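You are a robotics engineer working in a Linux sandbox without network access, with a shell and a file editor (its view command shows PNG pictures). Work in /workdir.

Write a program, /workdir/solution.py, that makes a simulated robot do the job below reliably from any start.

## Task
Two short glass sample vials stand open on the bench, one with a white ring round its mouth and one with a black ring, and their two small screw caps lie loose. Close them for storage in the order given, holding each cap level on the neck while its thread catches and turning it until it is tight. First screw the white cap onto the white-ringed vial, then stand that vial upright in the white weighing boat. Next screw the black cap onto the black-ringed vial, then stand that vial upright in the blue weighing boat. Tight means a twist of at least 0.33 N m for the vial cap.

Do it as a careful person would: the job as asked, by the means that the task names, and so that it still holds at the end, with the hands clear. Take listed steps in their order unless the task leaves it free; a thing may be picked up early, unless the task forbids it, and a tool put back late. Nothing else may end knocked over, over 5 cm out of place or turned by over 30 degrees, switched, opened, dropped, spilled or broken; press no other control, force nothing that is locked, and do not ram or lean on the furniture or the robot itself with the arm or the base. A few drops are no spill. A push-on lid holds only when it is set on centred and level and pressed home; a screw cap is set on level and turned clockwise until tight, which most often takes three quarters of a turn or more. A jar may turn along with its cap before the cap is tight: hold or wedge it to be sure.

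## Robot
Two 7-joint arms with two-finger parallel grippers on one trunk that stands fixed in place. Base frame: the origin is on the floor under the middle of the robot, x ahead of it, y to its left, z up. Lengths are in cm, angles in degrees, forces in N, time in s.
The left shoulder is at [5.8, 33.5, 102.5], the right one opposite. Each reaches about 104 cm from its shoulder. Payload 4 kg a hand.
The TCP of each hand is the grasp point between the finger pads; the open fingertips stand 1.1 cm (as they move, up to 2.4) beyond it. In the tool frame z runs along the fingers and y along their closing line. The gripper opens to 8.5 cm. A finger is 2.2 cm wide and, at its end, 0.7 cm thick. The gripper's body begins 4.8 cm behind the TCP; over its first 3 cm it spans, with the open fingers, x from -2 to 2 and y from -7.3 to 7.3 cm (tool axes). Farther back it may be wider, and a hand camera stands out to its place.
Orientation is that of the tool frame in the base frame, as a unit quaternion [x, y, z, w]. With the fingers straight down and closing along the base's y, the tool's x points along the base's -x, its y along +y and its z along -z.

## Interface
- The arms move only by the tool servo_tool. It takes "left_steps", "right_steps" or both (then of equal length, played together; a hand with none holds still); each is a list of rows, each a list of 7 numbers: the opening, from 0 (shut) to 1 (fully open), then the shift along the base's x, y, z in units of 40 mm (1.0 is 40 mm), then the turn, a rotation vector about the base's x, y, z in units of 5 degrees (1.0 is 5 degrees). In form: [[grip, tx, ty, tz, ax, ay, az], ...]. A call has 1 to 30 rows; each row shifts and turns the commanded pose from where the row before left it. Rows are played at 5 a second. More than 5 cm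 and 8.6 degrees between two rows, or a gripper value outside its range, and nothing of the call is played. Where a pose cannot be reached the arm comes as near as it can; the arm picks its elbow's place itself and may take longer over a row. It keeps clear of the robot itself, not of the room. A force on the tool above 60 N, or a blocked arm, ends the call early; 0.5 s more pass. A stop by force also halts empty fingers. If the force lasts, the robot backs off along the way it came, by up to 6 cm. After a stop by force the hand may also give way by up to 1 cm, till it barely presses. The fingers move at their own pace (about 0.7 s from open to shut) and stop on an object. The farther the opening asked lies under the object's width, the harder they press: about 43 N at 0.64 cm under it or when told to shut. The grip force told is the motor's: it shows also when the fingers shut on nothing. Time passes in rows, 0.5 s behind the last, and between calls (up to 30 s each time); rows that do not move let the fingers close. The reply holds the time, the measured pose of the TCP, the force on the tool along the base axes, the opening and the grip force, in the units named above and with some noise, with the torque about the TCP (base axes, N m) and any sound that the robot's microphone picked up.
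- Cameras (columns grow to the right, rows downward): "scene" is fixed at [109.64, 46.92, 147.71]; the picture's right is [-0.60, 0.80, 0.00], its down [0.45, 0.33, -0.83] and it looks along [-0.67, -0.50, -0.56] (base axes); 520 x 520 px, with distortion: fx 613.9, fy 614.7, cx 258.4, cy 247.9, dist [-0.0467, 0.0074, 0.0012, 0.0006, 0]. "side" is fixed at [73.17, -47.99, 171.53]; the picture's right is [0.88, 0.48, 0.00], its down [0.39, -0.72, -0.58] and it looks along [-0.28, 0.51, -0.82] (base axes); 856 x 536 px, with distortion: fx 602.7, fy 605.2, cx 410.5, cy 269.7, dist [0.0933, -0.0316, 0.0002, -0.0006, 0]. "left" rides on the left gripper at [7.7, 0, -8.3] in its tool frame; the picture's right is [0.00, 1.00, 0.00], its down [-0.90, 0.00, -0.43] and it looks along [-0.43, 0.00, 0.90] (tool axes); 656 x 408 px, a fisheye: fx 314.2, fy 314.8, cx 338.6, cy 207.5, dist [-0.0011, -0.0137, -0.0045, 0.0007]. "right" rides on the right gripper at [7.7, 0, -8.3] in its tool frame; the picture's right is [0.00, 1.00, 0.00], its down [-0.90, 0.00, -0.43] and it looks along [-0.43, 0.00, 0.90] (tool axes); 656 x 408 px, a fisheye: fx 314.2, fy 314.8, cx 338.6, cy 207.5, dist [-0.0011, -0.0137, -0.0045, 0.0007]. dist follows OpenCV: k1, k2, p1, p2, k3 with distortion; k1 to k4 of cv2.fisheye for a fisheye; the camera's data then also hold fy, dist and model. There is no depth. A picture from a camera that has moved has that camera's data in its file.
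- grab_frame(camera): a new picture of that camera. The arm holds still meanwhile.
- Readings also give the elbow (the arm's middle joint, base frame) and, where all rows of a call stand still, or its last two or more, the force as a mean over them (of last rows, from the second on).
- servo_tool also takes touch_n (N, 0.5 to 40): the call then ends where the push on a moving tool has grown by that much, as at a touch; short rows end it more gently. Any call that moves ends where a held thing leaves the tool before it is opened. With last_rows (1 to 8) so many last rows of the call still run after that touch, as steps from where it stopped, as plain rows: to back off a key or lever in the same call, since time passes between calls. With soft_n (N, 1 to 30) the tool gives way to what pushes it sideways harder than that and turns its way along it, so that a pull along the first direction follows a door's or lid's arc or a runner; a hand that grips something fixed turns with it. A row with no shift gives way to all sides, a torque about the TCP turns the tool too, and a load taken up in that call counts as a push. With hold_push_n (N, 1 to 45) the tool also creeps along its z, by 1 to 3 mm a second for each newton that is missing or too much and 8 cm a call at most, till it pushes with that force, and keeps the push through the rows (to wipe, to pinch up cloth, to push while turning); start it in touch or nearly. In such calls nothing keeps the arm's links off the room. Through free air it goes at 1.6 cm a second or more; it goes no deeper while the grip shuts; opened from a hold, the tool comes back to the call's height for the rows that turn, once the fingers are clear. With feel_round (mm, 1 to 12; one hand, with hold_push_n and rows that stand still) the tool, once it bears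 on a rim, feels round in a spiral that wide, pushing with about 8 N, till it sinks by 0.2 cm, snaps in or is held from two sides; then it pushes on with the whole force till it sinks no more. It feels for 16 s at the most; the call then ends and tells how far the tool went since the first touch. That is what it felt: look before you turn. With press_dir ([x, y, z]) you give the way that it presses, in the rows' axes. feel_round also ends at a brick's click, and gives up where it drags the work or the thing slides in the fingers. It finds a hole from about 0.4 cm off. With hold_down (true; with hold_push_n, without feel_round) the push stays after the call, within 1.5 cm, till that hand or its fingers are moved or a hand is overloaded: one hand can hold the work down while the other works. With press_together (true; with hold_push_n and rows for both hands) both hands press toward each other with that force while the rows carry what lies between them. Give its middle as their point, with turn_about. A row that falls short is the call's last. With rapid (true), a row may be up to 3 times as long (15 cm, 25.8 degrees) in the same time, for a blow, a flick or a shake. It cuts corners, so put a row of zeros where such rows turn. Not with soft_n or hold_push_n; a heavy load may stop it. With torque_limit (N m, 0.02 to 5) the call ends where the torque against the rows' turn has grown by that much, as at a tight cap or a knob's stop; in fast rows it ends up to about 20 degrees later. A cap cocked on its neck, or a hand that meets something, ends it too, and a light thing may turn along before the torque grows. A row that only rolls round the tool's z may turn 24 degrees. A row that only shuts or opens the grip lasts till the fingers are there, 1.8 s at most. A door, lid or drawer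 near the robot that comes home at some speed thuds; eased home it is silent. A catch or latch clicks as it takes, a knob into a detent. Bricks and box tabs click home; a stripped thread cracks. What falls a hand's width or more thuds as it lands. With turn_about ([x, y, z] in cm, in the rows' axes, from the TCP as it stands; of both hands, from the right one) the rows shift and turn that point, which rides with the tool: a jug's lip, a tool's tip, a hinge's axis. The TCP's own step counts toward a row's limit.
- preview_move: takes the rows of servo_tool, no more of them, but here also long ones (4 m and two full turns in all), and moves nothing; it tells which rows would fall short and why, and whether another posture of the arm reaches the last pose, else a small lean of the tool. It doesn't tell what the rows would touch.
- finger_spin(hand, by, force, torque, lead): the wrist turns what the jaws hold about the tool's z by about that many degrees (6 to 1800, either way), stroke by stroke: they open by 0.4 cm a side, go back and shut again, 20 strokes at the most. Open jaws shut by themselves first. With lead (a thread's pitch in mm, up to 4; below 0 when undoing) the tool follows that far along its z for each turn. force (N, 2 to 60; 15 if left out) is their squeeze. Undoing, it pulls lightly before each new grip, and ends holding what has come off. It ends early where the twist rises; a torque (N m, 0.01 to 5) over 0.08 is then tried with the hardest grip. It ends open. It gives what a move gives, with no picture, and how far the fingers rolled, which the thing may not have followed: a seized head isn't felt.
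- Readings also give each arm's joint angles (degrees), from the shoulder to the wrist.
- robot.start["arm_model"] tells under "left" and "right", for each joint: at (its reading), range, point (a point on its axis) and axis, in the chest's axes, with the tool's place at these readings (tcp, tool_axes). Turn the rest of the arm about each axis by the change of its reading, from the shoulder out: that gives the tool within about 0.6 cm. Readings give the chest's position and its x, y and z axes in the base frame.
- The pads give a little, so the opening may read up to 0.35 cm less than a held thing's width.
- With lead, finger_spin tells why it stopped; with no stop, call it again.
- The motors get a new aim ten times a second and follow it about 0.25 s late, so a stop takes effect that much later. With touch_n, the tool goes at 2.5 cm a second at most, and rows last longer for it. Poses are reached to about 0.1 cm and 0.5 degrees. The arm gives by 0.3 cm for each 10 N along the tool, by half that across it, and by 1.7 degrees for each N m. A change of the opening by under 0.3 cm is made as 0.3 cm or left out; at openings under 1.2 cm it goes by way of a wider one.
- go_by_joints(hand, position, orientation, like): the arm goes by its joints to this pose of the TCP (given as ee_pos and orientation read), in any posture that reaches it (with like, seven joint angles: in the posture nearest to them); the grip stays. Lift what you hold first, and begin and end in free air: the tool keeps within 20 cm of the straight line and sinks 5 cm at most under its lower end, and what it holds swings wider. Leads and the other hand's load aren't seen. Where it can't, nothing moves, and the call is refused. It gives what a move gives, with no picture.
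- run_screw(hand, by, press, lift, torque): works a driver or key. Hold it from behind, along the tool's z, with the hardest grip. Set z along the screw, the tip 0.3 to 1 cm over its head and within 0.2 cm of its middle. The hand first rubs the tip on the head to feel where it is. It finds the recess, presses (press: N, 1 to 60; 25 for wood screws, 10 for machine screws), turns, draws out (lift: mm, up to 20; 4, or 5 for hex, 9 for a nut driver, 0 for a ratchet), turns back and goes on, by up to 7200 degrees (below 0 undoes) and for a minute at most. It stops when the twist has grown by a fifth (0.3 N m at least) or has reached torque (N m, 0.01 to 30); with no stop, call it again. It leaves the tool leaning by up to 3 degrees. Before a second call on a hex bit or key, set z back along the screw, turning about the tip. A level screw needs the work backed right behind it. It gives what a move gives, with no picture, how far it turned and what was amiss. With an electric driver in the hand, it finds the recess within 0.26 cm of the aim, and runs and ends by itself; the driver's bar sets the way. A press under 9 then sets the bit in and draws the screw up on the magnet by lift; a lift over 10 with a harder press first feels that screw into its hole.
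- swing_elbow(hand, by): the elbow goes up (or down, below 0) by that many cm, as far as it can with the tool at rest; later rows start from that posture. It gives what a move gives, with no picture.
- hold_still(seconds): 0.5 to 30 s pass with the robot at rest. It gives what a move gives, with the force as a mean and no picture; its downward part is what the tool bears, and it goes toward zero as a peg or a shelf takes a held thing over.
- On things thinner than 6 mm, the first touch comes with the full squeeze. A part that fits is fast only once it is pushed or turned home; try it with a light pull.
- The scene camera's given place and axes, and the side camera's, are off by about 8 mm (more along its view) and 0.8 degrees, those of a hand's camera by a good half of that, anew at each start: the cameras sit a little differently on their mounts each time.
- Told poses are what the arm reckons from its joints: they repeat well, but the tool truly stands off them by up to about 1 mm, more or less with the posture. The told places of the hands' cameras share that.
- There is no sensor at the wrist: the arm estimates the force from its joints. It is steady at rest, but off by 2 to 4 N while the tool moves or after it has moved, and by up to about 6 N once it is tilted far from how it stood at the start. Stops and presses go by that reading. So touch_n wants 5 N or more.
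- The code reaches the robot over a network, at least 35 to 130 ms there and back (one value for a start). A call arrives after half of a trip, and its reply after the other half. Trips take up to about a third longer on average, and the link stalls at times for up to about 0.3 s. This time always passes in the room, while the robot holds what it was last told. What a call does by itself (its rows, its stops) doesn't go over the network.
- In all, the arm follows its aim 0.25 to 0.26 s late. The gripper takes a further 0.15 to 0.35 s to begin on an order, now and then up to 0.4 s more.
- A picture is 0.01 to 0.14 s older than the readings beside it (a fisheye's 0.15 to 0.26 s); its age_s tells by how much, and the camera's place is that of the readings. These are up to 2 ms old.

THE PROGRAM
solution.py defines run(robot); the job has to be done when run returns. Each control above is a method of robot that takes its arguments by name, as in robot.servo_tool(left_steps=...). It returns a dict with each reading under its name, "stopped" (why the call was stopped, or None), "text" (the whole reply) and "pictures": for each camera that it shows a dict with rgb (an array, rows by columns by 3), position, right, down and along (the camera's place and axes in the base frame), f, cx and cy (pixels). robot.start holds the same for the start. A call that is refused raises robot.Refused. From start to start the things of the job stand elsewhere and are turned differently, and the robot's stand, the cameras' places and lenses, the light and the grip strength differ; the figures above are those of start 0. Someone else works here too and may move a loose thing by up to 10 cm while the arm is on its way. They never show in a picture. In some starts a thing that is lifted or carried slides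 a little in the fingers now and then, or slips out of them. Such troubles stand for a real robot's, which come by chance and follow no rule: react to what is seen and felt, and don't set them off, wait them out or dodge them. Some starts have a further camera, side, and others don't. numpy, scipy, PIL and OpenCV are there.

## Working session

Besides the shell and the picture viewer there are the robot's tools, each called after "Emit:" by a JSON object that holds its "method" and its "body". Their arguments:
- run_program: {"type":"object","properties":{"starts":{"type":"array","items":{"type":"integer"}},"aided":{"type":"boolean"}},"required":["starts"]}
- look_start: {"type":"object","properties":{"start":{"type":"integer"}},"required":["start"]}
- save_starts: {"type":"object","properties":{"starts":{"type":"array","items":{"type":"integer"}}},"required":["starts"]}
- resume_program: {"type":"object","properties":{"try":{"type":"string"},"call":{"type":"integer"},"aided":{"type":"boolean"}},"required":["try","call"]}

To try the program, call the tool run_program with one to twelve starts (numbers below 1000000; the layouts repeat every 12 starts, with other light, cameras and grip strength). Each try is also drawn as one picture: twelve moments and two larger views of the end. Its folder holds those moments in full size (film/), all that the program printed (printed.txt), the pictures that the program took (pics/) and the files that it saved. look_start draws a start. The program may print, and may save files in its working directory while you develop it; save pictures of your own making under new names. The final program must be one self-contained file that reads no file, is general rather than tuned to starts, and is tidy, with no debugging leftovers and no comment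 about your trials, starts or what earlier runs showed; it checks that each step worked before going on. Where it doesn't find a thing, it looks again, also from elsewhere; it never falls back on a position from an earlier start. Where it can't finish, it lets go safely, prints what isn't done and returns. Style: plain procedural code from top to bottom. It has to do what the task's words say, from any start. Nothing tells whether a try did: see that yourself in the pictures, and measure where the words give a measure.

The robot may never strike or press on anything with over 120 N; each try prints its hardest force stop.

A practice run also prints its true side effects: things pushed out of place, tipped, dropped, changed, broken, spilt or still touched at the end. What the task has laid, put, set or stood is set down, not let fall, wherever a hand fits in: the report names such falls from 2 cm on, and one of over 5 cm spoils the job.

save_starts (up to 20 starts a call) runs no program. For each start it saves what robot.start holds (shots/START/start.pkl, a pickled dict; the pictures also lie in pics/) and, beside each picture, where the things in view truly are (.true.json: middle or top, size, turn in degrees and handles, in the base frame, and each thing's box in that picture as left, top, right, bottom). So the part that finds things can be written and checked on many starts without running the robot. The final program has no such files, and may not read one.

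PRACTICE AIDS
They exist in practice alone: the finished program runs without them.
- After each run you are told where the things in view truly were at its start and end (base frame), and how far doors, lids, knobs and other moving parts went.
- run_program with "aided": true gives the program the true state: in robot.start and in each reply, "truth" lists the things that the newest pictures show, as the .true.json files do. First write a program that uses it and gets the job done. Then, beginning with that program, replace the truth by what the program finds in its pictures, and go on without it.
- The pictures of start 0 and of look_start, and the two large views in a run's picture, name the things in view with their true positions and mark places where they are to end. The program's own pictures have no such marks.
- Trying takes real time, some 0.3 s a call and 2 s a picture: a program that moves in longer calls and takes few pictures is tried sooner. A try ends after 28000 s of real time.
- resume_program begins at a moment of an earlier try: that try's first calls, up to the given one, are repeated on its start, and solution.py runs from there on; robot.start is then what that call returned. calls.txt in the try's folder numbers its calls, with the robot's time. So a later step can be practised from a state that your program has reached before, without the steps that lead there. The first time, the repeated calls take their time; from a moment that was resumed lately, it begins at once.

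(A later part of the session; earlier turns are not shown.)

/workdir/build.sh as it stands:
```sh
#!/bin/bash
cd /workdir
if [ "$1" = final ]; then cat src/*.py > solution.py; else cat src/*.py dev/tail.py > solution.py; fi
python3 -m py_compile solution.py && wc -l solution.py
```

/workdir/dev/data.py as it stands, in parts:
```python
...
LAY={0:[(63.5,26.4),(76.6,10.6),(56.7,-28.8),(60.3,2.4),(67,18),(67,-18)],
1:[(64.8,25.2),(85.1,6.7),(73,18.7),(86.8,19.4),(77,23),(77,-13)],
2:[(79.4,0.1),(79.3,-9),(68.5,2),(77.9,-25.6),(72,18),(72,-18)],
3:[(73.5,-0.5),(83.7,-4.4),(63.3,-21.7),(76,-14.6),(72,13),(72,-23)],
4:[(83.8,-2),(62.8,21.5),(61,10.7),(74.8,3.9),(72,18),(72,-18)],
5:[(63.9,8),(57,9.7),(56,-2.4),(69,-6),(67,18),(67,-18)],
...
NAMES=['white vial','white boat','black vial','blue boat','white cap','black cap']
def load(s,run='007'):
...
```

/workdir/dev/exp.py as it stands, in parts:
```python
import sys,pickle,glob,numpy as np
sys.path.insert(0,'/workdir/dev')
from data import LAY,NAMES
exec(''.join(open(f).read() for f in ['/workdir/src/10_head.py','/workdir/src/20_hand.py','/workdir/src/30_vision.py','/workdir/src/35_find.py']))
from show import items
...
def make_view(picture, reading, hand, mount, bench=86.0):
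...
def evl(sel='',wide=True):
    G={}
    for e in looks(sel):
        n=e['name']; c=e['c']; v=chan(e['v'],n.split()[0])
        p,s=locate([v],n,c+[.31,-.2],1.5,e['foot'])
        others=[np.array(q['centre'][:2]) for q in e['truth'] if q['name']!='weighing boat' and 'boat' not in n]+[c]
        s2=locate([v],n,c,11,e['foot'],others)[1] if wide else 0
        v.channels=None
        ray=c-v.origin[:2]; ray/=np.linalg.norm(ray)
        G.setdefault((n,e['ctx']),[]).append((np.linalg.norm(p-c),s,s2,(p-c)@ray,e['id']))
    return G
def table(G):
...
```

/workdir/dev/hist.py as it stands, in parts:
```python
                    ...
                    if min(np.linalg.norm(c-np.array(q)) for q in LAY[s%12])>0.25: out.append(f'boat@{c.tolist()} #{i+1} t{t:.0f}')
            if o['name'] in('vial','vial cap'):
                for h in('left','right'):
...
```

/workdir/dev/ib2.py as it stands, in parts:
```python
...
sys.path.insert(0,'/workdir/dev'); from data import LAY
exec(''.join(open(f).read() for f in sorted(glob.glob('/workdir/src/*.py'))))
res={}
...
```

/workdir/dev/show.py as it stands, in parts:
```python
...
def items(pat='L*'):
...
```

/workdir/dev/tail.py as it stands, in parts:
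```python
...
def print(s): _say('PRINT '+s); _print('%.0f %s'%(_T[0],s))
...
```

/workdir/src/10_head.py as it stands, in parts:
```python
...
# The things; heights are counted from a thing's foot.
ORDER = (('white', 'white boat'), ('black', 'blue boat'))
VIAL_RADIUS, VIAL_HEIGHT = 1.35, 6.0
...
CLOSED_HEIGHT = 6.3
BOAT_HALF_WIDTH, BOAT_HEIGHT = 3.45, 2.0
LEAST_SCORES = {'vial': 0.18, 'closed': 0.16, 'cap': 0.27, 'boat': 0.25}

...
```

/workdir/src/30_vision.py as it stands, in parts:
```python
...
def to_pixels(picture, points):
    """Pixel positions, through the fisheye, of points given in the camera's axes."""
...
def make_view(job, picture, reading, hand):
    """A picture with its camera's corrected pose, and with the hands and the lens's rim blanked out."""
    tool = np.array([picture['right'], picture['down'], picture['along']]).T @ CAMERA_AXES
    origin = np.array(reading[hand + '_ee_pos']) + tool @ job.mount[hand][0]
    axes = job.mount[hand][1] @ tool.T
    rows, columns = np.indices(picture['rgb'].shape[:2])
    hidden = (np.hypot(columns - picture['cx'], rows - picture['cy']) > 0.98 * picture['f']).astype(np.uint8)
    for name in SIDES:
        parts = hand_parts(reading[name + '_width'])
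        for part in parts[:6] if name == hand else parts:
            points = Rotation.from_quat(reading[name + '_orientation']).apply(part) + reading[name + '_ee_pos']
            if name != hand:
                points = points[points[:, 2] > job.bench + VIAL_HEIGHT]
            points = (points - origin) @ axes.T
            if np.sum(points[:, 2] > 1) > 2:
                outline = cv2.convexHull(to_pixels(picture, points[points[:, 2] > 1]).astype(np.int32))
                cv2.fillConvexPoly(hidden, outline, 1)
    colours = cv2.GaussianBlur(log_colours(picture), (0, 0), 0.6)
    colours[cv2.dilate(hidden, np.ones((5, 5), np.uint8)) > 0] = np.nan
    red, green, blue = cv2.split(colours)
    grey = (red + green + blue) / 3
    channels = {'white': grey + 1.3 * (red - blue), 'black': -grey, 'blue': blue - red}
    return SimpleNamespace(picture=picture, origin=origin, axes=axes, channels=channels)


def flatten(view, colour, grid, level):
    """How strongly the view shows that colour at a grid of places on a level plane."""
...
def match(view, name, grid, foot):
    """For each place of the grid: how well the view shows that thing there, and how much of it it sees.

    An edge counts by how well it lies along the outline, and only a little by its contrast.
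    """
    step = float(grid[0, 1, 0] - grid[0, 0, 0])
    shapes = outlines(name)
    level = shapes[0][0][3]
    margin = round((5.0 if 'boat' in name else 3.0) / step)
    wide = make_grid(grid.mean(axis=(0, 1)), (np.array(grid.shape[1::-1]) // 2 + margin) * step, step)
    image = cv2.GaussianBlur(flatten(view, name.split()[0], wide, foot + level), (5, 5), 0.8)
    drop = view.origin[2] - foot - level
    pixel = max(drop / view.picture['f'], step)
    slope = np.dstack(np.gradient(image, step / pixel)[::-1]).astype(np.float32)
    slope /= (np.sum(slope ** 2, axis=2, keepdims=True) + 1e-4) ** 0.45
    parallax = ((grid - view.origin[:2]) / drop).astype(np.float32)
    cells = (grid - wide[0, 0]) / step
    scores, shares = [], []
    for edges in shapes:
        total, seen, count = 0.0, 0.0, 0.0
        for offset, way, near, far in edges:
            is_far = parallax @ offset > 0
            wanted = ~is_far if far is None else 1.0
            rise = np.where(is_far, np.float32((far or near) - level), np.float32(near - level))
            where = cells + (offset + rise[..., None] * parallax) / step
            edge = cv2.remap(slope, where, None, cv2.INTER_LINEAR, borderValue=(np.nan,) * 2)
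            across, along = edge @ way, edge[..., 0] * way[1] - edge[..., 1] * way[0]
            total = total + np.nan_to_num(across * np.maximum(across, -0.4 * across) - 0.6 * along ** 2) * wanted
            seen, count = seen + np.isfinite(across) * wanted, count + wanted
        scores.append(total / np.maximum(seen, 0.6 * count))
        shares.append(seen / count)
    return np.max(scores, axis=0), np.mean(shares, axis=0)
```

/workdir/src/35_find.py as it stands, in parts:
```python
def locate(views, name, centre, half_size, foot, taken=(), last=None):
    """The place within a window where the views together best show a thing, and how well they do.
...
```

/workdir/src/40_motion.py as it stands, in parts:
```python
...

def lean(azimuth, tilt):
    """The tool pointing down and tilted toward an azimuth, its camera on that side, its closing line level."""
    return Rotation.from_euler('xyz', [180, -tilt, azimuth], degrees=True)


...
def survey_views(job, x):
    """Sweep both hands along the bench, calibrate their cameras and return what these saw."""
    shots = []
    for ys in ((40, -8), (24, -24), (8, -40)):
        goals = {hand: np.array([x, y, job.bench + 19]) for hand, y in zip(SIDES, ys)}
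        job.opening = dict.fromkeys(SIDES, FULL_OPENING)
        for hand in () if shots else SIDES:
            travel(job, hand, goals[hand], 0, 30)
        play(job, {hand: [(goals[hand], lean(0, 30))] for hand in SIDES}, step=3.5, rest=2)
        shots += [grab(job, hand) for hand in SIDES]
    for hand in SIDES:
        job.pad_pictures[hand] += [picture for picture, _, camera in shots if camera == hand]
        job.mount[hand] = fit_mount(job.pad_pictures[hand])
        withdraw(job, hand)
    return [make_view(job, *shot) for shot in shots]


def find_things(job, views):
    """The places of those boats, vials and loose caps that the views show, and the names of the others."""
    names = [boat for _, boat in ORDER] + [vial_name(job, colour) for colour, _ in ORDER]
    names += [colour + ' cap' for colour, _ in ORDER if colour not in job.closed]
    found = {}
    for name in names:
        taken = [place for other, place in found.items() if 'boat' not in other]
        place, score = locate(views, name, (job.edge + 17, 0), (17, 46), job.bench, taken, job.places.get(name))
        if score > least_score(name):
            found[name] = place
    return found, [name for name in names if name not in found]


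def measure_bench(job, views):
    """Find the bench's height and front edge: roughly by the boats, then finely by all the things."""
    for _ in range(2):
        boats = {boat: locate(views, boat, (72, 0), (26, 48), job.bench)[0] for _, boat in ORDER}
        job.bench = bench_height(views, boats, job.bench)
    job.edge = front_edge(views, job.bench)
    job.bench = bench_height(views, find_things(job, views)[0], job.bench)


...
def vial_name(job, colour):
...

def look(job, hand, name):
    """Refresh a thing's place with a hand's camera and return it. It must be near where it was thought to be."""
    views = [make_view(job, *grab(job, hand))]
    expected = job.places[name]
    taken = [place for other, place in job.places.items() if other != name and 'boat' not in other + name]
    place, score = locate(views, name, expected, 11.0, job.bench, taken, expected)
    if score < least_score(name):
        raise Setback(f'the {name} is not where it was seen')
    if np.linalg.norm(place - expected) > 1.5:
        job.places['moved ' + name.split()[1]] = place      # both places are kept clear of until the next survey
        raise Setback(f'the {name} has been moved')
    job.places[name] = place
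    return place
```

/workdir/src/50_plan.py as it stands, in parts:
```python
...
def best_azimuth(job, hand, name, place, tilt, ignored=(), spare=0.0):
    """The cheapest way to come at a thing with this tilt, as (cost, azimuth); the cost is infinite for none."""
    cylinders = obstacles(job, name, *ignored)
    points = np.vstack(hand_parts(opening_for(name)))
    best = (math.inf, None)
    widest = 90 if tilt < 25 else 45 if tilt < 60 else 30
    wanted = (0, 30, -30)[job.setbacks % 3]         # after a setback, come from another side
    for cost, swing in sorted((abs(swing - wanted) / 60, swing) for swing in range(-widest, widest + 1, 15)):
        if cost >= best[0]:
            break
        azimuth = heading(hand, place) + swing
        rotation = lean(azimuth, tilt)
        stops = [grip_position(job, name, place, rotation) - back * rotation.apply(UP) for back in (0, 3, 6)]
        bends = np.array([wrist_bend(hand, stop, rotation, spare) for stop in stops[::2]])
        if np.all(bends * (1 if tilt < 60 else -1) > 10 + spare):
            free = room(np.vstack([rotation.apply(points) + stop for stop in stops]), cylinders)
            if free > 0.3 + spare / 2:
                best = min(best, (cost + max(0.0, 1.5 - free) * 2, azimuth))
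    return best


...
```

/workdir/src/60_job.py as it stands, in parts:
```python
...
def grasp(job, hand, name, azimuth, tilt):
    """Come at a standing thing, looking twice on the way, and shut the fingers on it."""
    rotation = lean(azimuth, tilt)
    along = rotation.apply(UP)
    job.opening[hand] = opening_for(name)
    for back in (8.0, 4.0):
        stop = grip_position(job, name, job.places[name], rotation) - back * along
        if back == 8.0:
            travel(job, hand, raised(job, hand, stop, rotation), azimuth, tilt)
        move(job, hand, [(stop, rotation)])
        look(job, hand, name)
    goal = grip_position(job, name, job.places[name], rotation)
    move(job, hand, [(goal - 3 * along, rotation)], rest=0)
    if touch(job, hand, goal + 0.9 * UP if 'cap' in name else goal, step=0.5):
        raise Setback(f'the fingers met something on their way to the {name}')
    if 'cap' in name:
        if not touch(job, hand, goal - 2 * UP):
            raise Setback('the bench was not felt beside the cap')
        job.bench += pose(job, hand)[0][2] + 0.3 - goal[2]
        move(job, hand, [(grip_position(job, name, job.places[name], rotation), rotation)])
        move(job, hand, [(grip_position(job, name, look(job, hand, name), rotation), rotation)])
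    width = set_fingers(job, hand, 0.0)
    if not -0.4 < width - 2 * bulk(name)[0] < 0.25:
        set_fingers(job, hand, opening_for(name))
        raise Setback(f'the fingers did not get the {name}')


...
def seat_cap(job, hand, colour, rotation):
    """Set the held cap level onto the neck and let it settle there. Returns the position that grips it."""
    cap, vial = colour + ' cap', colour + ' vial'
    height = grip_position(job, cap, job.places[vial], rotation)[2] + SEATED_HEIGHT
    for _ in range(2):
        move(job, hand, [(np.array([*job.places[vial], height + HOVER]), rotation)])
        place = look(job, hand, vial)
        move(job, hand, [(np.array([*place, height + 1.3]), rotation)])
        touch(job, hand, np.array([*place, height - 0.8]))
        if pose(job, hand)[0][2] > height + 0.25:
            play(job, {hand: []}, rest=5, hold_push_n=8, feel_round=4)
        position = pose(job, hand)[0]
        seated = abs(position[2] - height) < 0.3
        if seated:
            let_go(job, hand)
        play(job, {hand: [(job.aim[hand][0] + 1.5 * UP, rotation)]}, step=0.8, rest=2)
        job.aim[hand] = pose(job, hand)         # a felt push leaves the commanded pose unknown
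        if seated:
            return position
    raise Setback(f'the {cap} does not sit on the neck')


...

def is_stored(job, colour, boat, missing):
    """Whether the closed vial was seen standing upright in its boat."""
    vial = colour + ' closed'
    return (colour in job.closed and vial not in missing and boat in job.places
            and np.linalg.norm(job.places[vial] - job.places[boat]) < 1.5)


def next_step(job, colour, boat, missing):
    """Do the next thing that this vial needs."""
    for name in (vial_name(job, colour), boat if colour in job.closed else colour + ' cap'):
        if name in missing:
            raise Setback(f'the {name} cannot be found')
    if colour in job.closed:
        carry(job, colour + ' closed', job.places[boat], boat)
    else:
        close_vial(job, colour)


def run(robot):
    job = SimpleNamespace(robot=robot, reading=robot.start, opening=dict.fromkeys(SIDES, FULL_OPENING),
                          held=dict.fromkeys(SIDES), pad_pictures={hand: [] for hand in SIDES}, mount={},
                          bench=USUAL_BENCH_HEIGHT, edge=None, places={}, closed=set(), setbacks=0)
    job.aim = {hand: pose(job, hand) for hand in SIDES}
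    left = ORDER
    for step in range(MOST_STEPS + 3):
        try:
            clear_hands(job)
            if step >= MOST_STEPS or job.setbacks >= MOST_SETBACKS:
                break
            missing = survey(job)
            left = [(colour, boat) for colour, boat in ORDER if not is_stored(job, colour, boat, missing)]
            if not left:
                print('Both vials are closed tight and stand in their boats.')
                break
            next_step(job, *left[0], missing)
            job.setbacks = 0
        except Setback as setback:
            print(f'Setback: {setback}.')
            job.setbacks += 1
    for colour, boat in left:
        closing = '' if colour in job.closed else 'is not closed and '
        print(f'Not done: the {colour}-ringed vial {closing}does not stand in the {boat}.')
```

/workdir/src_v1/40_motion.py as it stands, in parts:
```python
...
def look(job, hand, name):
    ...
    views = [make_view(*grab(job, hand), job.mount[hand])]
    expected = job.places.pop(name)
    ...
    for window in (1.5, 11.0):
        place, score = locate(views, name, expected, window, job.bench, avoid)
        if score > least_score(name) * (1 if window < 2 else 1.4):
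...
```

View /workdir/m.png

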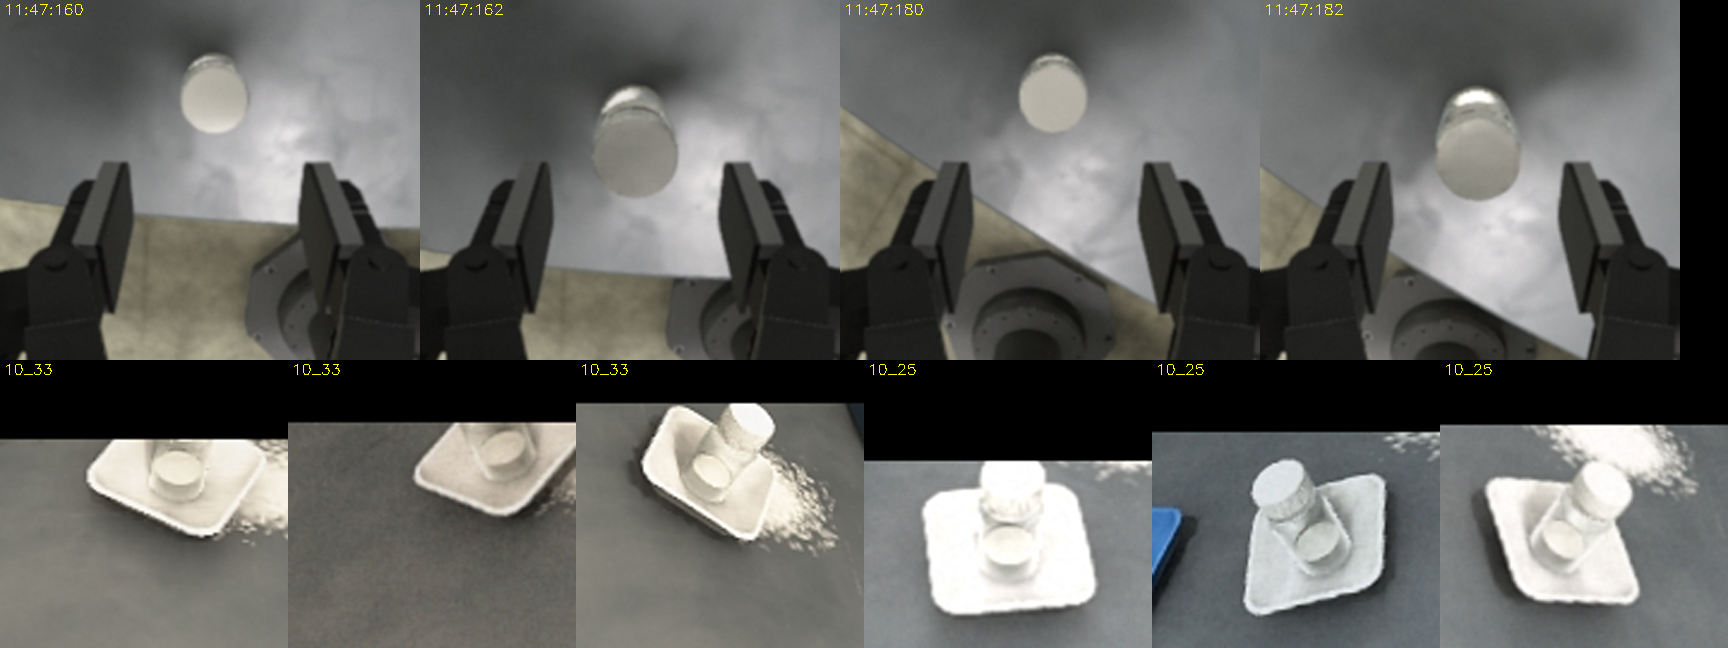

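```bash
cd /workdir && sed -n '/^def table/,/^def /p' dev/exp.py | head -14; cat > dev/v1.py <<'E'
import sys,pickle,glob,time; sys.path.insert(0,'/workdir/dev')
from show import items
from exp import table
src=''.join(open(f).read() for f in sorted(glob.glob('/workdir/src/*.py')))
OLD='across * np.maximum(across, -0.4 * across) - 0.6 * along ** 2'
VAR={'0':[], 'free':[(OLD,'across**2-along**2')], 'half':[(OLD,'across**2*np.where(across>0,1,.5)-.75*along**2')],
 'chroma':[('grey + 1.3 * (red - blue)','grey + 3 * (red - blue)')],
 'halfc':[(OLD,'across**2*np.where(across>0,1,.5)-.75*along**2'),('grey + 1.3 * (red - blue)','grey + 2 * (red - blue)')]}
names=sys.argv[1].split(',')
E_=[e for e in items('L*') if e['name'] in names]
for k in sys.argv[2:]:
    s=src
    for a,b in VAR[k]: assert a in s; s=s.replace(a,b)
    exec(s); G={}
    for e in E_:
        job=SimpleNamespace(bench=86.,mount={e['hand']:e['mount']}); n=e['name']; c=e['c']
        v=make_view(job,e['pic'],e['reading'],e['hand'])
        p,s1=locate([v],n,c+[.31,-.2],1.5,86.)
        others=[np.array(q['centre'][:2]) for q in e['truth'] if q['name']!='weighing boat' and 'boat' not in n]+[c]
        s2=locate([v],n,c,11,86.,others)[1]
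        ray=c-v.origin[:2]; ray/=np.linalg.norm(ray)
        G.setdefault((n,e['ctx']),[]).append((np.linalg.norm(p-c),s1,s2,(p-c)@ray,e['id']))
    print(k); table(G)
E
time python3 dev/v1.py "white closed,white cap" 0 free half chroma halfc
```

```text
def table(G):
  for k,v in sorted(G.items()):
    a=np.array([x[:4] for x in v]); w=int(np.argmin(a[:,1])); b=int(np.argmax(a[:,0]))
    print('%-12s %-11s n%2d err %.2f/%.2f ray%+.2f (%s) score %.2f/%.2f (%s) false %.2f ratio %.2f'%(*k,len(v),np.median(a[:,0]),a[:,0].max(),np.median(a[:,3]),v[b][4],a[w,1],np.median(a[:,1]),v[w][4],a[:,2].max(),(a[:,1]/(a[:,2]+1e-6)).min()))
def brief(G):
0
white cap    top far     n60 err 0.07/0.21 ray+0.03 (11:42:45) score 0.58/0.64 (11:40:45) false 0.53 ratio 1.20
white cap    top mid     n60 err 0.06/0.26 ray+0.04 (11:42:78) score 0.59/0.64 (11:46:20) false 0.55 ratio 1.11
white cap    top near    n55 err 0.05/0.25 ray+0.03 (11:42:83) score 0.48/0.60 (9:14:83) false 0.51 ratio 1.07
white closed top far     n38 err 0.08/0.26 ray-0.02 (10:33:170) score 0.33/0.60 (9:21:218) false 0.42 ratio 1.35
white closed top mid     n38 err 0.09/0.72 ray-0.01 (11:47:182) score 0.19/0.57 (10:24:131) false 0.40 ratio 0.75
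free
white cap    top far     n60 err 0.07/0.21 ray+0.03 (11:42:45) score 0.57/0.64 (11:40:45) false 0.55 ratio 1.17
white cap    top mid     n60 err 0.06/0.26 ray+0.04 (11:42:78) score 0.58/0.64 (11:46:20) false 0.53 ratio 1.16
white cap    top near    n55 err 0.05/0.25 ray+0.03 (11:42:83) score 0.47/0.60 (9:14:83) false 0.54 ratio 1.12
white closed top far     n38 err 0.08/0.26 ray-0.01 (11:42:192) score 0.35/0.60 (9:21:218) false 0.55 ratio 1.00
white closed top mid     n38 err 0.09/0.93 ray-0.01 (9:23:123) score 0.25/0.58 (10:24:131) false 0.50 ratio 0.85
half
white cap    top far     n60 err 0.07/0.21 ray+0.03 (11:42:45) score 0.58/0.64 (11:40:45) false 0.53 ratio 1.21
white cap    top mid     n60 err 0.06/0.26 ray+0.04 (11:42:78) score 0.59/0.64 (11:46:20) false 0.55 ratio 1.11
white cap    top near    n55 err 0.05/0.25 ray+0.03 (11:42:83) score 0.47/0.60 (9:14:83) false 0.54 ratio 1.00
white closed top far     n38 err 0.08/0.26 ray-0.02 (11:42:192) score 0.34/0.60 (9:21:218) false 0.42 ratio 1.03
white closed top mid     n38 err 0.09/0.74 ray-0.01 (11:47:182) score 0.23/0.58 (10:24:131) false 0.40 ratio 0.94
chroma
white cap    top far     n60 err 0.07/0.21 ray+0.03 (11:42:45) score 0.34/0.63 (11:40:45) false 0.46 ratio 1.36
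white cap    top mid     n60 err 0.06/0.26 ray+0.03 (11:42:78) score 0.49/0.64 (10:33:61) false 0.57 ratio 1.00
white cap    top near    n55 err 0.06/0.25 ray+0.03 (11:42:83) score 0.54/0.61 (10:26:85) false 0.56 ratio 1.01
white closed top far     n38 err 0.09/1.69 ray-0.02 (9:21:218) score 0.28/0.61 (9:21:218) false 0.41 ratio 0.99
white closed top mid     n38 err 0.08/0.74 ray-0.00 (11:47:182) score 0.21/0.56 (11:47:162) false 0.38 ratio 0.76
halfc
white cap    top far     n60 err 0.07/0.21 ray+0.03 (11:42:45) score 0.52/0.64 (11:40:45) false 0.53 ratio 1.20
white cap    top mid     n60 err 0.06/0.26 ray+0.04 (11:42:78) score 0.56/0.64 (11:46:20) false 0.56 ratio 1.07
white cap    top near    n55 err 0.05/0.25 ray+0.03 (11:42:83) score 0.51/0.61 (9:14:83) false 0.55 ratio 1.01
white closed top far     n38 err 0.08/0.26 ray-0.02 (11:42:192) score 0.31/0.61 (9:21:218) false 0.41 ratio 0.94
white closed top mid     n38 err 0.08/0.74 ray-0.01 (11:47:182) score 0.25/0.55 (11:47:162) false 0.39 ratio 0.95
real	0m40.789s
user	0m40.433s
sys	0m0.382s
```

```bash
cd /workdir && time python3 dev/v1.py "white vial,black vial,black closed,black cap,white boat,blue boat" 0
```

```text
0
black cap    top far     n49 err 0.14/0.35 ray+0.10 (10:31:250) score 0.47/0.63 (10:25:224) false 0.32 ratio 1.91
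black cap    top mid     n49 err 0.12/0.29 ray+0.10 (10:31:252) score 0.32/0.56 (10:25:226) false 0.28 ratio 1.81
black cap    top near    n49 err 0.06/0.23 ray+0.03 (10:25:231) score 0.34/0.43 (9:13:219) false 0.27 ratio 1.63
black closed top far     n25 err 0.14/0.29 ray+0.12 (10:31:365) score 0.32/0.47 (11:37:371) false 0.35 ratio 1.45
black closed top mid     n25 err 0.10/0.26 ray+0.04 (10:25:375) score 0.22/0.39 (11:41:314) false 0.31 ratio 0.98
black vial   held        n28 err 0.08/0.21 ray-0.00 (10:31:261) score 0.44/0.61 (9:15:231) false 0.32 ratio 1.80
black vial   held+holder n30 err 0.09/0.29 ray-0.04 (10:25:277) score 0.21/0.40 (10:25:277) false 0.30 ratio 0.90
black vial   side far    n28 err 0.14/0.38 ray-0.14 (10:25:270) score 0.30/0.45 (11:43:258) false 0.20 ratio 2.36
black vial   side mid    n28 err 0.12/0.35 ray-0.10 (10:25:272) score 0.33/0.45 (11:43:260) false 0.17 ratio 2.01
black vial   top far     n 9 err 0.09/0.16 ray+0.07 (9:14:211) score 0.50/0.61 (10:30:257) false 0.34 ratio 1.79
black vial   top mid     n 9 err 0.05/0.14 ray+0.03 (10:25:198) score 0.50/0.67 (11:37:198) false 0.39 ratio 1.71
blue boat    held        n35 err 0.08/0.32 ray-0.05 (10:35:380) score 0.38/0.56 (10:35:380) false 0.37 ratio 1.62
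white boat   held        n47 err 0.10/2.10 ray-0.04 (10:33:250) score 0.25/0.51 (10:33:250) false 0.39 ratio 0.87
white vial   held        n37 err 0.17/0.48 ray+0.17 (9:21:81) score 0.18/0.42 (9:21:81) false 0.24 ratio 1.00
white vial   held+holder n36 err 0.12/0.24 ray+0.06 (9:22:36) score 0.23/0.57 (9:14:96) false 0.23 ratio 1.51
white vial   side far    n36 err 0.11/0.38 ray-0.03 (10:25:64) score 0.49/0.56 (9:12:30) false 0.21 ratio 2.51
white vial   side mid    n36 err 0.10/0.29 ray-0.04 (10:25:66) score 0.52/0.57 (9:12:32) false 0.21 ratio 2.72
white vial   top far     n22 err 0.10/0.21 ray+0.05 (11:42:18) score 0.36/0.44 (10:31:18) false 0.27 ratio 1.40
white vial   top mid     n22 err 0.11/0.20 ray+0.10 (11:42:20) score 0.27/0.42 (9:19:18) false 0.25 ratio 1.48
real	0m27.816s
user	0m27.355s
sys	0m0.567s
```

```bash
cd /workdir && cat > dev/weak.py <<'E'
import sys,pickle,glob; sys.path.insert(0,'/workdir/dev')
from show import items
exec(''.join(open(f).read() for f in sorted(glob.glob('/workdir/src/*.py'))))
ims=[]
for want in sys.argv[1:]:
    r=[]
    for e in items('L*'):
        if e['name']+':'+e['ctx']!=want: continue
        job=SimpleNamespace(bench=86.,mount={e['hand']:e['mount']}); v=make_view(job,e['pic'],e['reading'],e['hand'])
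        p,s=locate([v],e['name'],e['c']+[.31,-.2],1.5,86.)
        u=to_pixels(e['pic'],(np.array([*e['c'],90.7])-v.origin)@v.axes.T).astype(int); k=48
        im=cv2.copyMakeBorder(e['pic']['rgb'][...,::-1],k,k,k,k,0)[u[1]:u[1]+2*k,u[0]:u[0]+2*k]
        im=cv2.resize(im,None,fx=3,fy=3,interpolation=cv2.INTER_CUBIC); cv2.putText(im,e['id']+' %.2f %.2f'%(s,np.linalg.norm(p-e['c'])),(3,14),0,0.5,(0,255,255),1)
        r.append((s,im))
    r.sort(key=lambda x:x[0]); ims.append(np.hstack([i for _,i in r[:6]]))
cv2.imwrite('/workdir/m.png',np.vstack(ims))
E
python3 dev/weak.py "white vial:held" "white vial:held+holder" "black vial:held+holder"
```

```text
(no output)
```

View /workdir/m.png

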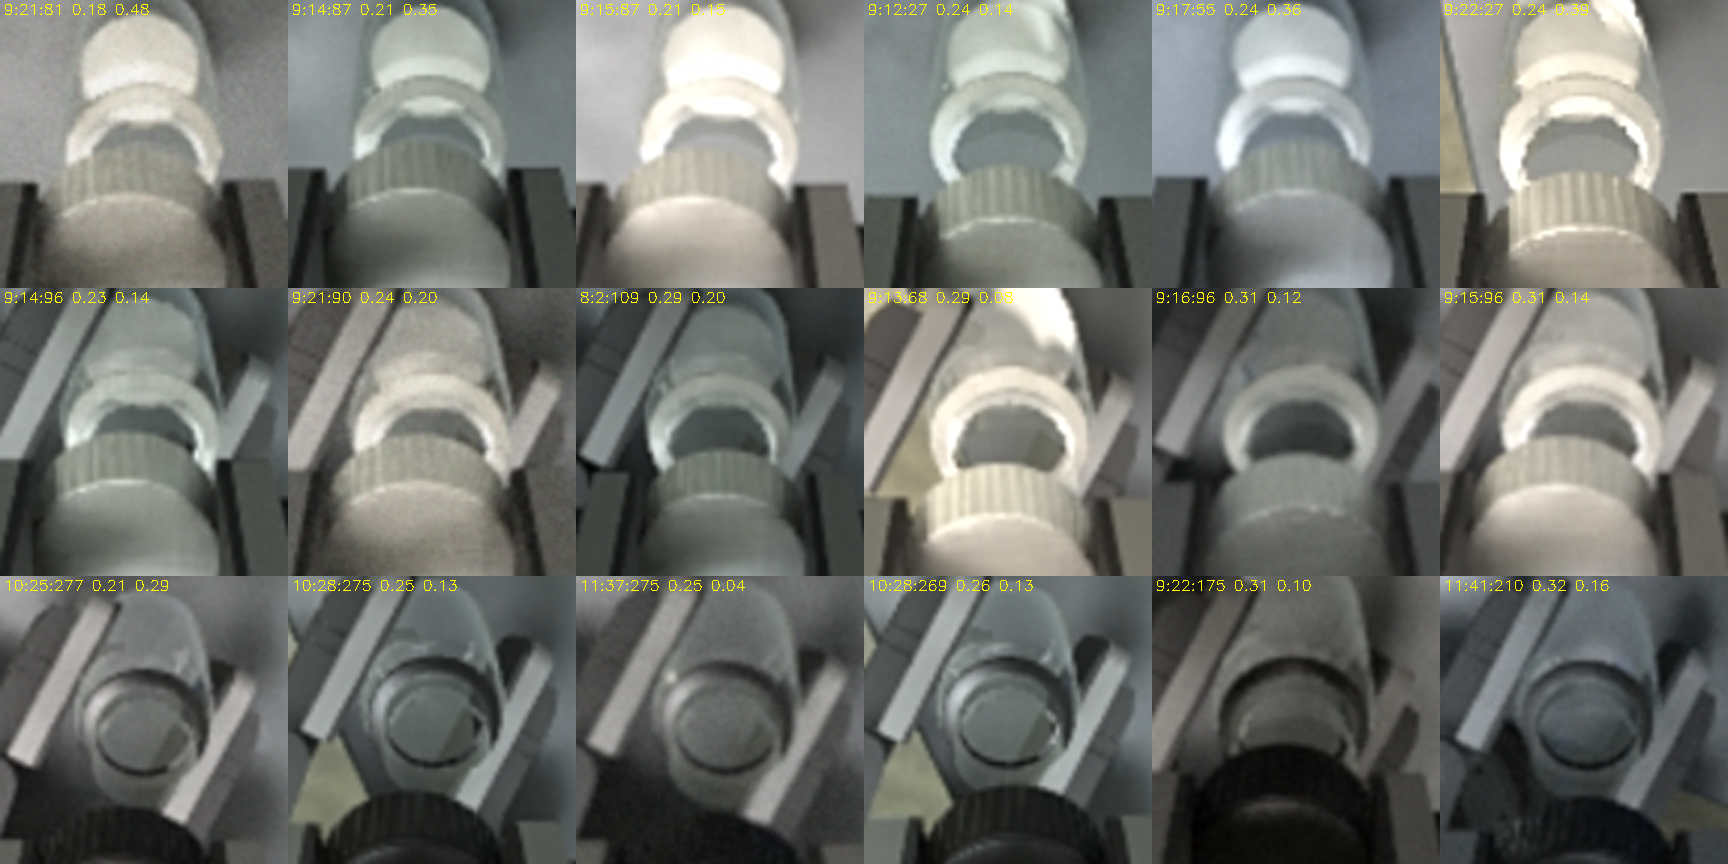

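```bash
cd /workdir && awk '$1>=268 && $1<=325' runs/011_start36/trace.txt | sed 's/ J\[[^]]*\]//; s/boat\[[^]]*\] *//g' | cut -c1-250 | grep -v "^ *[0-9.]* > look"
```

```text
 269.0    #156 servo r [66.84,-18.03,96.58] R(14,0) w3.83 F[0.8,0.2,2.8] T-0.08 oT-0.09 ff0.1
 269.0    #157 pic right vial[76.6,10.6,89.4] vial[56.7,-28.8,89.0] cap[67.0,-18.0,86.6] cap[76.6,10.6,92.1]
 269.0   locate(black cap,[66.83, -18.03],11.000) = ([66.8, -18.0],0.634) [0.0s]
 270.3    #158 servo r [66.78,-17.97,92.53] R(14,0) w3.83 F[0.4,-0.1,2.6] T-0.07 oT-0.09 ff0.0
 270.3    #159 pic right vial[76.6,10.6,89.4] vial[56.7,-28.8,89.0] cap[67.0,-18.0,86.6] cap[76.6,10.6,92.1]
 270.3   locate(black cap,[66.8, -18.0],11.000) = ([66.83, -18.0],0.576) [0.0s]
 271.3    #160 servo r [66.81,-17.98,91.6] R(14,0) w3.83 F[-0.4,0.0,1.3] T-0.12 oT-0.07 ff0.0
 273.1    #161 servo{'touch_n': 6} r [66.83,-18.02,89.43] R(14,0) w3.83 F[0.8,0.3,2.9] T-0.1 oT-0.05 ff0.1
 276.4    #162 servo{'touch_n': 6} r [66.82,-18.05,88.26] R(14,0) w3.83 F[0.3,0.2,3.3] T-0.08 oT-0.15 ff0.3 !! stopped in row 13 (right hand): the force on the tool changed by as much as was asked; the commanded pose now lies on the row's line, as fa
 277.4    #163 servo r [66.86,-17.97,88.57] R(14,0) w3.83 F[0.7,1.8,1.5] T-0.2 oT-0.16 ff0.0
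 277.4    #164 pic right vial[76.6,10.6,89.4] vial[56.7,-28.8,89.0] cap[67.0,-18.0,86.6] cap[76.6,10.6,92.1]
 277.4   locate(black cap,[66.83, -18.0],11.000) = ([66.92, -18.0],0.442) [0.0s]
 278.5    #165 servo r [66.93,-18.03,88.51] R(14,0) w3.83 F[0.1,2.4,1.5] T-0.21 oT-0.15 ff0.0
 280.3    #166 servo r [66.93,-18.03,88.5] R(14,0) w2.4 F[0.2,2.2,1.1] T-0.21 oT-0.15 ff43.5
 284.4    #167 servo r [56.6,-28.81,98.42] R(-21,0) w2.4 F[0.4,0.3,1.7] T-0.17 oT-0.13 ff43.8
 284.4    #168 pic right vial[76.6,10.6,89.4] vial[56.7,-28.8,89.0] cap[76.6,10.6,92.1]
 284.4   locate(black vial,[56.57, -28.83],11.000) = ([56.63, -28.77],0.644) [0.0s]
 284.4 > grasp(left,black vial,-50.721,70)
 290.0    #169 go_by l [51.17,-22.17,102.86] R(-52,70) w8.53 F[0.5,0.1,2.8] T-0.14 oT-0.17 ff0.1
 291.8    #170 servo l [51.11,-22.12,91.36] R(-51,70) w4.83 F[0.2,0.8,5.2] T-0.34 oT-0.16 ff0.0
 291.8    #171 pic left vial[76.6,10.6,89.4] vial[56.7,-28.8,89.0] cap[76.6,10.6,92.1]
 291.8   locate(black vial,[56.63, -28.77],11.000) = ([56.72, -28.71],0.450) [0.0s]
 293.2    #172 servo l [53.65,-24.96,90.0] R(-52,70) w4.83 F[-2.5,0.0,3.6] T-0.04 oT-0.15 ff0.0
 293.2    #173 pic left vial[76.6,10.6,89.4] vial[56.7,-28.8,89.0] cap[76.6,10.6,92.1]
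 293.2   locate(black vial,[56.72, -28.71],11.000) = ([56.72, -28.83],0.476) [0.0s]
 294.1    #174 servo l [54.24,-25.84,89.67] R(-52,70) w4.83 F[-2.9,-0.1,2.5] T0.33 oT-0.16 ff0.1
 296.2    #175 servo{'touch_n': 6} l [56.03,-27.98,88.57] R(-52,70) w4.83 F[-0.6,0.3,2.7] T-0.07 oT-0.17 ff0.1
 298.0    #176 servo l [56.03,-27.98,88.6] R(-52,70) w2.65 F[-0.6,0.3,2.7] T-0.06 oT-0.17 ff43.7
 298.0 > seat_cap(right,black,R(-21,0))
 299.0    #177 servo r [56.71,-28.82,98.4] R(-21,0) w2.4 F[0.0,0.3,1.5] T-0.19 oT-0.05 ff44.0
 299.0    #178 pic right vial[76.6,10.6,89.4] vial[56.7,-28.8,89.0] cap[76.6,10.6,92.1]
 299.0   locate(black vial,[56.72, -28.83],11.000) = ([56.63, -28.8],0.449) [0.0s]
 300.4    #179 servo r [56.64,-28.81,95.27] R(-21,0) w2.4 F[0.6,0.1,2.0] T-0.08 oT-0.09 ff44.4
 303.9    #180 servo{'touch_n': 6} r [56.64,-28.79,93.63] R(-21,0) w2.4 F[0.6,0.7,3.4] T-0.13 oT-0.25 ff43.4 !! stopped in row 14 (right hand): the force on the tool changed by as much as was asked; the commanded pose now lies on the row's line, as f
 305.3    #181 servo r [56.67,-28.75,95.16] R(-21,0) w2.4 F[0.9,0.9,1.3] T-0.03 oT-0.03 ff43.9
 306.5    #182 servo r [56.67,-28.84,98.42] R(-21,0) w2.4 F[0.9,0.4,-0.1] T-0.08 oT-0.04 ff43.5
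 306.5    #183 pic right vial[76.6,10.6,89.4] vial[56.7,-28.8,89.0] cap[76.6,10.6,92.1]
 306.5   locate(black vial,[56.63, -28.8],11.000) = ([56.63, -28.77],0.453) [0.0s]
 307.9    #184 servo r [56.67,-28.85,95.24] R(-21,0) w2.4 F[0.3,0.8,2.0] T-0.03 oT-0.05 ff43.5
 311.6    #185 servo{'touch_n': 6} r [56.61,-28.79,93.52] R(-21,0) w2.4 F[1.7,0.7,3.2] T0.03 oT-0.04 ff43.8 !! stopped in row 15 (right hand): the force on the tool changed by as much as was asked; the commanded pose now lies on the row's line, as fa
 313.0    #186 servo r [56.67,-28.77,95.01] R(-21,0) w2.4 F[0.6,-0.7,2.5] T-0.1 oT0.04 ff44.0
 313.0 PRINT Setback: the black cap does not sit on the neck.
 313.0 > clear_hands()
 314.6    #187 servo l [56.03,-27.98,88.6] R(-51,70) w3.73 F[-1.9,0.1,3.3] T0.06 oT-0.1 ff0.0
 314.6 > withdraw(left)
 317.1    #188 servo l [51.88,-22.83,102.96] R(-51,70) w3.73 F[-1.0,0.3,0.7] T-0.11 oT-0.14 ff0.1
 317.1    REFUSED go_by_joints it found no way there; nothing moved
 323.4    #189 servo l [49.99,41.92,109.93] R(-0,20) w3.73 F[-1.5,-1.0,0.3] T-0.24 oT-0.1 ff0.0
 323.4 > set_down(right,[67.8, -18.0],R(-21,0))
```

```bash
cd /workdir && python3 - <<'E'
def sub(f,a,b):
    s=open('src/'+f).read(); assert s.count(a)==1,(f,a,s.count(a)); open('src/'+f,'w').write(s.replace(a,b))
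sub('60_job.py','for back in (8.0, 4.0):','for back in (8.0, 6.5):')
sub('60_job.py','place = look(job, hand, vial)','place = look(job, hand, vial, window=0.8)')
sub('40_motion.py','def look(job, hand, name):','def look(job, hand, name, window=11.0):')
sub('40_motion.py','expected, 11.0, job.bench','expected, window, job.bench')
sub('40_motion.py','''job.bench, taken, job.places.get(name))
''','''job.bench, taken, job.places.get(name))
        colour, kind = name.split()
        if kind == 'closed' and BOATS[colour] in found:
            inside, faint = locate(views, colour + ' stored', found[BOATS[colour]], 1.0, job.bench + BOAT_FLOOR)
            if faint + 0.05 > score:
                place, score = inside, faint
''')
sub('40_motion.py','''    names = [boat for _, boat in ORDER] + [vial_name(job, colour) for colour, _ in ORDER]
    names += [colour + ' cap' for colour, _ in ORDER if colour not in job.closed]
''','''    names = [*BOATS.values(), *(vial_name(job, colour) for colour in BOATS)]
    names += [colour + ' cap' for colour in BOATS if colour not in job.closed]
''')
sub('40_motion.py','for _, boat in ORDER}','for boat in BOATS.values()}')
sub('40_motion.py','''goals = {hand: np.array([x, y, job.bench + 19])''','''goals = {hand: np.array([x, y + 4 * veer(job), job.bench + 19])''')
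sub('40_motion.py','''def lean(azimuth''','''def veer(job):
    """After a setback things are looked at and come at from one side or the other: 0, 1 or -1."""
    return (0, 1, -1)[job.setbacks % 3]


def lean(azimuth''')
sub('50_plan.py','''    wanted = (0, 30, -30)[job.setbacks % 3]         # after a setback, come from another side
''','''    wanted = 30 * veer(job)
''')
sub('10_head.py',"ORDER = (('white', 'white boat'), ('black', 'blue boat'))","BOATS = {'white': 'white boat', 'black': 'blue boat'}       # for each vial, in the order of the job")
sub('10_head.py',"BOAT_HALF_WIDTH, BOAT_HEIGHT = 3.45, 2.0","BOAT_HALF_WIDTH, BOAT_HEIGHT, BOAT_FLOOR = 3.45, 2.0, 0.4")
sub('10_head.py',"'closed': 0.16","'closed': 0.18")
sub('30_vision.py',"""'blue': blue - red}""","""'blue': blue - red, 'white stored': grey}""")
sub('30_vision.py',"flatten(view, name.split()[0], wide, foot + level)","flatten(view, channel, wide, foot + level)")
sub('30_vision.py',"""    margin = round(""","""    channel = name if name in view.channels else name.split()[0]
    margin = round(""")
sub('60_job.py','''def is_stored(job, colour, boat, missing):
    """Whether the closed vial was seen standing upright in its boat."""
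    vial = colour + ' closed\'''','''def is_stored(job, colour, missing):
    """Whether the closed vial was seen standing upright in its boat."""
    vial, boat = colour + ' closed', BOATS[colour]''')
sub('60_job.py','''def next_step(job, colour, boat, missing):
    """Do the next thing that this vial needs."""
''','''def next_step(job, colour, missing):
    """Do the next thing that this vial needs."""
    boat = BOATS[colour]
''')
sub('60_job.py','left = ORDER','left = list(BOATS)')
sub('60_job.py','[(colour, boat) for colour, boat in ORDER if not is_stored(job, colour, boat, missing)]','[colour for colour in BOATS if not is_stored(job, colour, missing)]')
sub('60_job.py','*left[0]','left[0]')
sub('60_job.py','for colour, boat in left:','for colour in left:')
sub('60_job.py','stand in the {boat}.','stand in the {BOATS[colour]}.')
E
cat > dev/t6.py <<'E'
# the real find_things on all logged surveys: errors, scores
import sys,pickle,glob,time; sys.path.insert(0,'/workdir/dev')
from data import LAY,NAMES
exec(''.join(open(f).read() for f in sorted(glob.glob('/workdir/src/*.py'))))
_l=locate; SC={}
def locate(views,name,*a,**k):
    r=_l(views,name,*a,**k); SC[name]=r[1]; return r
ST={}
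for f in sorted(sum([glob.glob(f'/workdir/set/S{p}*.pkl') for p in sys.argv[1:]],[])):
    D=pickle.load(open(f,'rb')); s=int(f.split('_')[1][:-4]); lay=LAY[s%12]
    job=SimpleNamespace(bench=86.,edge=lay[4][0]-13.7,places={},closed=set(),mount=D['mount'])
    for k,sv in enumerate(D['surveys']):
        T=[o for e in sv['shots'] for o in e['truth'] if o['centre'][0]<88 and abs(o['centre'][1])<44]
        n=len({tuple(np.round(o['centre'][:2])) for o in T if o['name']=='vial cap' and o['centre'][2]>91})
        job.closed|=set(['white','black'][:n])
        V=[]
        for part in (sv['shots'][:6],sv['shots'][6:]):
            if not part: break
            V+=[make_view(job,e['pic'],e['reading'],e['hand']) for e in part]; SC.clear(); F,m=find_things(job,V)
            if not m: break
        job.places.update(F)
        if m: print(s,k,'missing',m,len(V))
        for name,p in F.items():
            tn={'vial':'vial','closed':'vial','cap':'vial cap','boat':'weighing boat'}[name.split()[1]]
            d,z=min((np.linalg.norm(o['centre'][:2]-p),o['centre'][2]) for o in T if o['name']==tn)
            key=name.replace('closed','stored') if z>89.2 and 'closed' in name else name
            ST.setdefault(key,[]).append((d,SC[key],f'{s}/{k}'))
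for k,v in sorted(ST.items()):
    print('%-13s n%d err %.2f'%(k,len(v),np.median([x[0] for x in v])),' '.join('%.2f(%s)'%(x[0],x[2]) for x in sorted(v)[-2:]),'score %.2f'%np.median([x[1] for x in v]),' '.join('%.2f(%s)'%(x[1],x[2]) for x in sorted(v,key=lambda x:x[1])[:4]))
E
(python3 dev/t6.py 11 > /tmp/a.txt &  python3 dev/t6.py 10 > /tmp/b.txt; wait); cat /tmp/a.txt /tmp/b.txt; python3 dev/hist.py 11 | sed -E 's/cap\[-?0\.[012],-?0\.[01],(1\.[89]|2\.[01])\]\/[01]//g; s/ial\[0\.[6789],-?0\.[0123],[01]\.[0-9]\]\/[01]//g; s/ial\[-?0\.[0-4],-?0\.[01],(1\.[789]|2\.[01])\]\/[01]//g; s/  */ /g'
```

```text
black cap     n72 err 0.16 0.57(46/1) 0.58(46/0) score 0.48 0.34(42/1) 0.35(42/4) 0.36(42/0) 0.36(42/2)
black closed  n10 err 0.14 0.19(38/7) 0.29(42/6) score 0.39 0.33(45/7) 0.36(43/6) 0.37(38/7) 0.38(37/6)
black stored  n10 err 0.17 0.26(36/5) 0.28(39/10) score 0.35 0.23(37/7) 0.29(44/4) 0.32(42/7) 0.33(41/5)
black vial    n72 err 0.15 0.47(46/3) 0.49(46/0) score 0.40 0.27(42/1) 0.27(42/4) 0.27(42/5) 0.28(42/0)
blue boat     n92 err 0.25 0.47(42/0) 0.47(42/6) score 0.54 0.44(37/7) 0.45(47/7) 0.46(37/1) 0.46(37/5)
white boat    n92 err 0.14 0.35(44/0) 0.35(36/1) score 0.46 0.35(36/4) 0.35(36/2) 0.35(45/6) 0.35(36/3)
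white cap     n27 err 0.17 0.37(36/0) 0.45(44/0) score 0.60 0.48(40/2) 0.50(42/1) 0.51(42/0) 0.51(42/2)
white closed  n13 err 0.11 0.25(42/3) 0.30(44/1) score 0.54 0.45(42/3) 0.49(43/3) 0.50(46/1) 0.51(44/1)
white stored  n52 err 0.15 0.30(39/10) 0.33(39/6) score 0.38 0.26(46/3) 0.27(42/4) 0.27(46/5) 0.27(45/8)
white vial    n27 err 0.13 0.37(42/0) 0.37(36/0) score 0.46 0.23(46/0) 0.30(40/0) 0.32(42/0) 0.35(42/2)
33 6 missing ['white closed'] 6
33 9 missing ['black vial', 'black cap'] 12
33 10 missing ['white closed', 'black vial', 'black cap'] 6
black cap     n68 err 0.24 0.57(31/4) 0.57(31/0) score 0.45 0.32(33/2) 0.33(33/5) 0.34(33/3) 0.35(33/0)
black closed  n10 err 0.17 0.33(25/6) 0.36(34/3) score 0.37 0.30(26/7) 0.30(31/6) 0.33(28/6) 0.35(30/7)
black stored  n10 err 0.18 0.31(35/8) 0.40(31/7) score 0.33 0.14(25/7) 0.28(35/8) 0.29(26/8) 0.32(28/7)
black vial    n68 err 0.22 0.37(34/0) 0.41(33/7) score 0.32 0.19(33/3) 0.20(33/2) 0.20(33/5) 0.21(33/0)
blue boat     n90 err 0.20 0.64(25/0) 0.66(25/4) score 0.54 0.42(35/8) 0.43(25/7) 0.46(25/5) 0.46(26/8)
white boat    n90 err 0.21 27.54(33/3) 27.61(33/7) score 0.45 0.26(33/4) 0.27(33/6) 0.27(33/10) 0.28(33/5)
white cap     n28 err 0.19 0.36(33/0) 0.37(25/0) score 0.58 0.50(33/0) 0.51(25/0) 0.52(31/0) 0.53(31/2)
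white closed  n21 err 0.27 47.37(27/4) 47.37(27/5) score 0.46 0.19(33/4) 0.19(27/6) 0.19(33/5) 0.20(33/3)
white stored  n39 err 0.13 0.40(31/6) 0.41(31/4) score 0.38 0.24(25/4) 0.26(25/3) 0.27(25/6) 0.27(25/5)
white vial    n28 err 0.14 0.37(33/1) 0.38(33/0) score 0.42 0.19(33/0) 0.26(33/1) 0.30(28/0) 0.30(34/0)
36 cap[0.1,-0.0,1.7]/0 cap[0.1,-0.0,1.7]/0 cap[0.1,-0.0,1.7]/0 cap[0.1,-0.0,1.6]/0 cap[0.1,0.0,1.5]/0 cap[0.1,-0.0,1.6]/0 cap[0.1,-0.0,1.6]/0 cap[0.1,-0.0,1.6]/0 cap[0.1,-0.0,1.6]/0 
37 
38 
39 cap[0.3,-0.1,2.0]/0 
40 
41 boat@[57.4, 9.1] #67 t131 
42 ial[-0.2,0.2,2.0]/0 
43 
44 
45 cap[0.0,0.0,1.6]/0 cap[0.0,0.0,1.7]/0 cap[0.0,0.0,1.7]/0 cap[0.0,0.0,1.7]/0 ial[-0.6,0.0,2.0]/0 ial[-0.6,-0.0,2.0]/2 cap[0.0,-0.0,1.7]/0 cap[0.0,0.0,1.7]/0 cap[0.0,-0.0,1.7]/0 cap[0.0,0.0,1.7]/0 
46 
47 ial[-1.0,-0.0,1.8]/1 ial[-1.0,-0.1,1.8]/1 
```

```bash
cd /workdir && python3 - <<'E'
def sub(f,a,b):
    s=open('src/'+f).read(); assert s.count(a)==1,(f,a,s.count(a)); open('src/'+f,'w').write(s.replace(a,b))
sub('60_job.py','height - 0.8]))','height - 1.0]))')
sub('60_job.py','''        seated = abs(position[2] - height) < 0.3
''','''        seated = -0.7 < position[2] - height < 0.3      # the cap may have slid up in the fingers
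''')
sub('60_job.py','''            return position
''','''            return np.array([*position[:2], height])
''')
E
./build.sh; grep -h "servo{'touch_n': 6}" -A1 runs/011_start*/trace.txt | grep -E "w2\.[34].*stopped" | grep -oE "\[[-0-9.]+,[-0-9.]+,9[345][0-9.]*\]" | awk -F, '{printf "%s ",$3}'; grep -h "> tighten" runs/011_start*/trace.txt | awk '{printf "%s ",$5}' | sed 's/\],R[^ ]*//g'
```

```text
888 solution.py
93.94] 93.63] 93.52] 94.27] 93.67] 94.58] 94.02] 94.54] 93.93] 93.93] 94.54] 93.97] 94.0] 93.99] 93.9] 94.57] 93.99] 94.49] 93.91] 94.02] 94.54] 93.92] 93.91] 94.55] 93.95] 94.62] 94.02] 94.57] 93.98] 93.72] 94.3] 93.93] 93.96] 94.0] 93.94 93.67 94.02 93.93 93.93 93.97 94.0 93.99 93.9 93.99 93.91 94.02 93.92 93.91 93.95 94.02 93.98 93.72 93.68 93.93 93.96 94.0 
```

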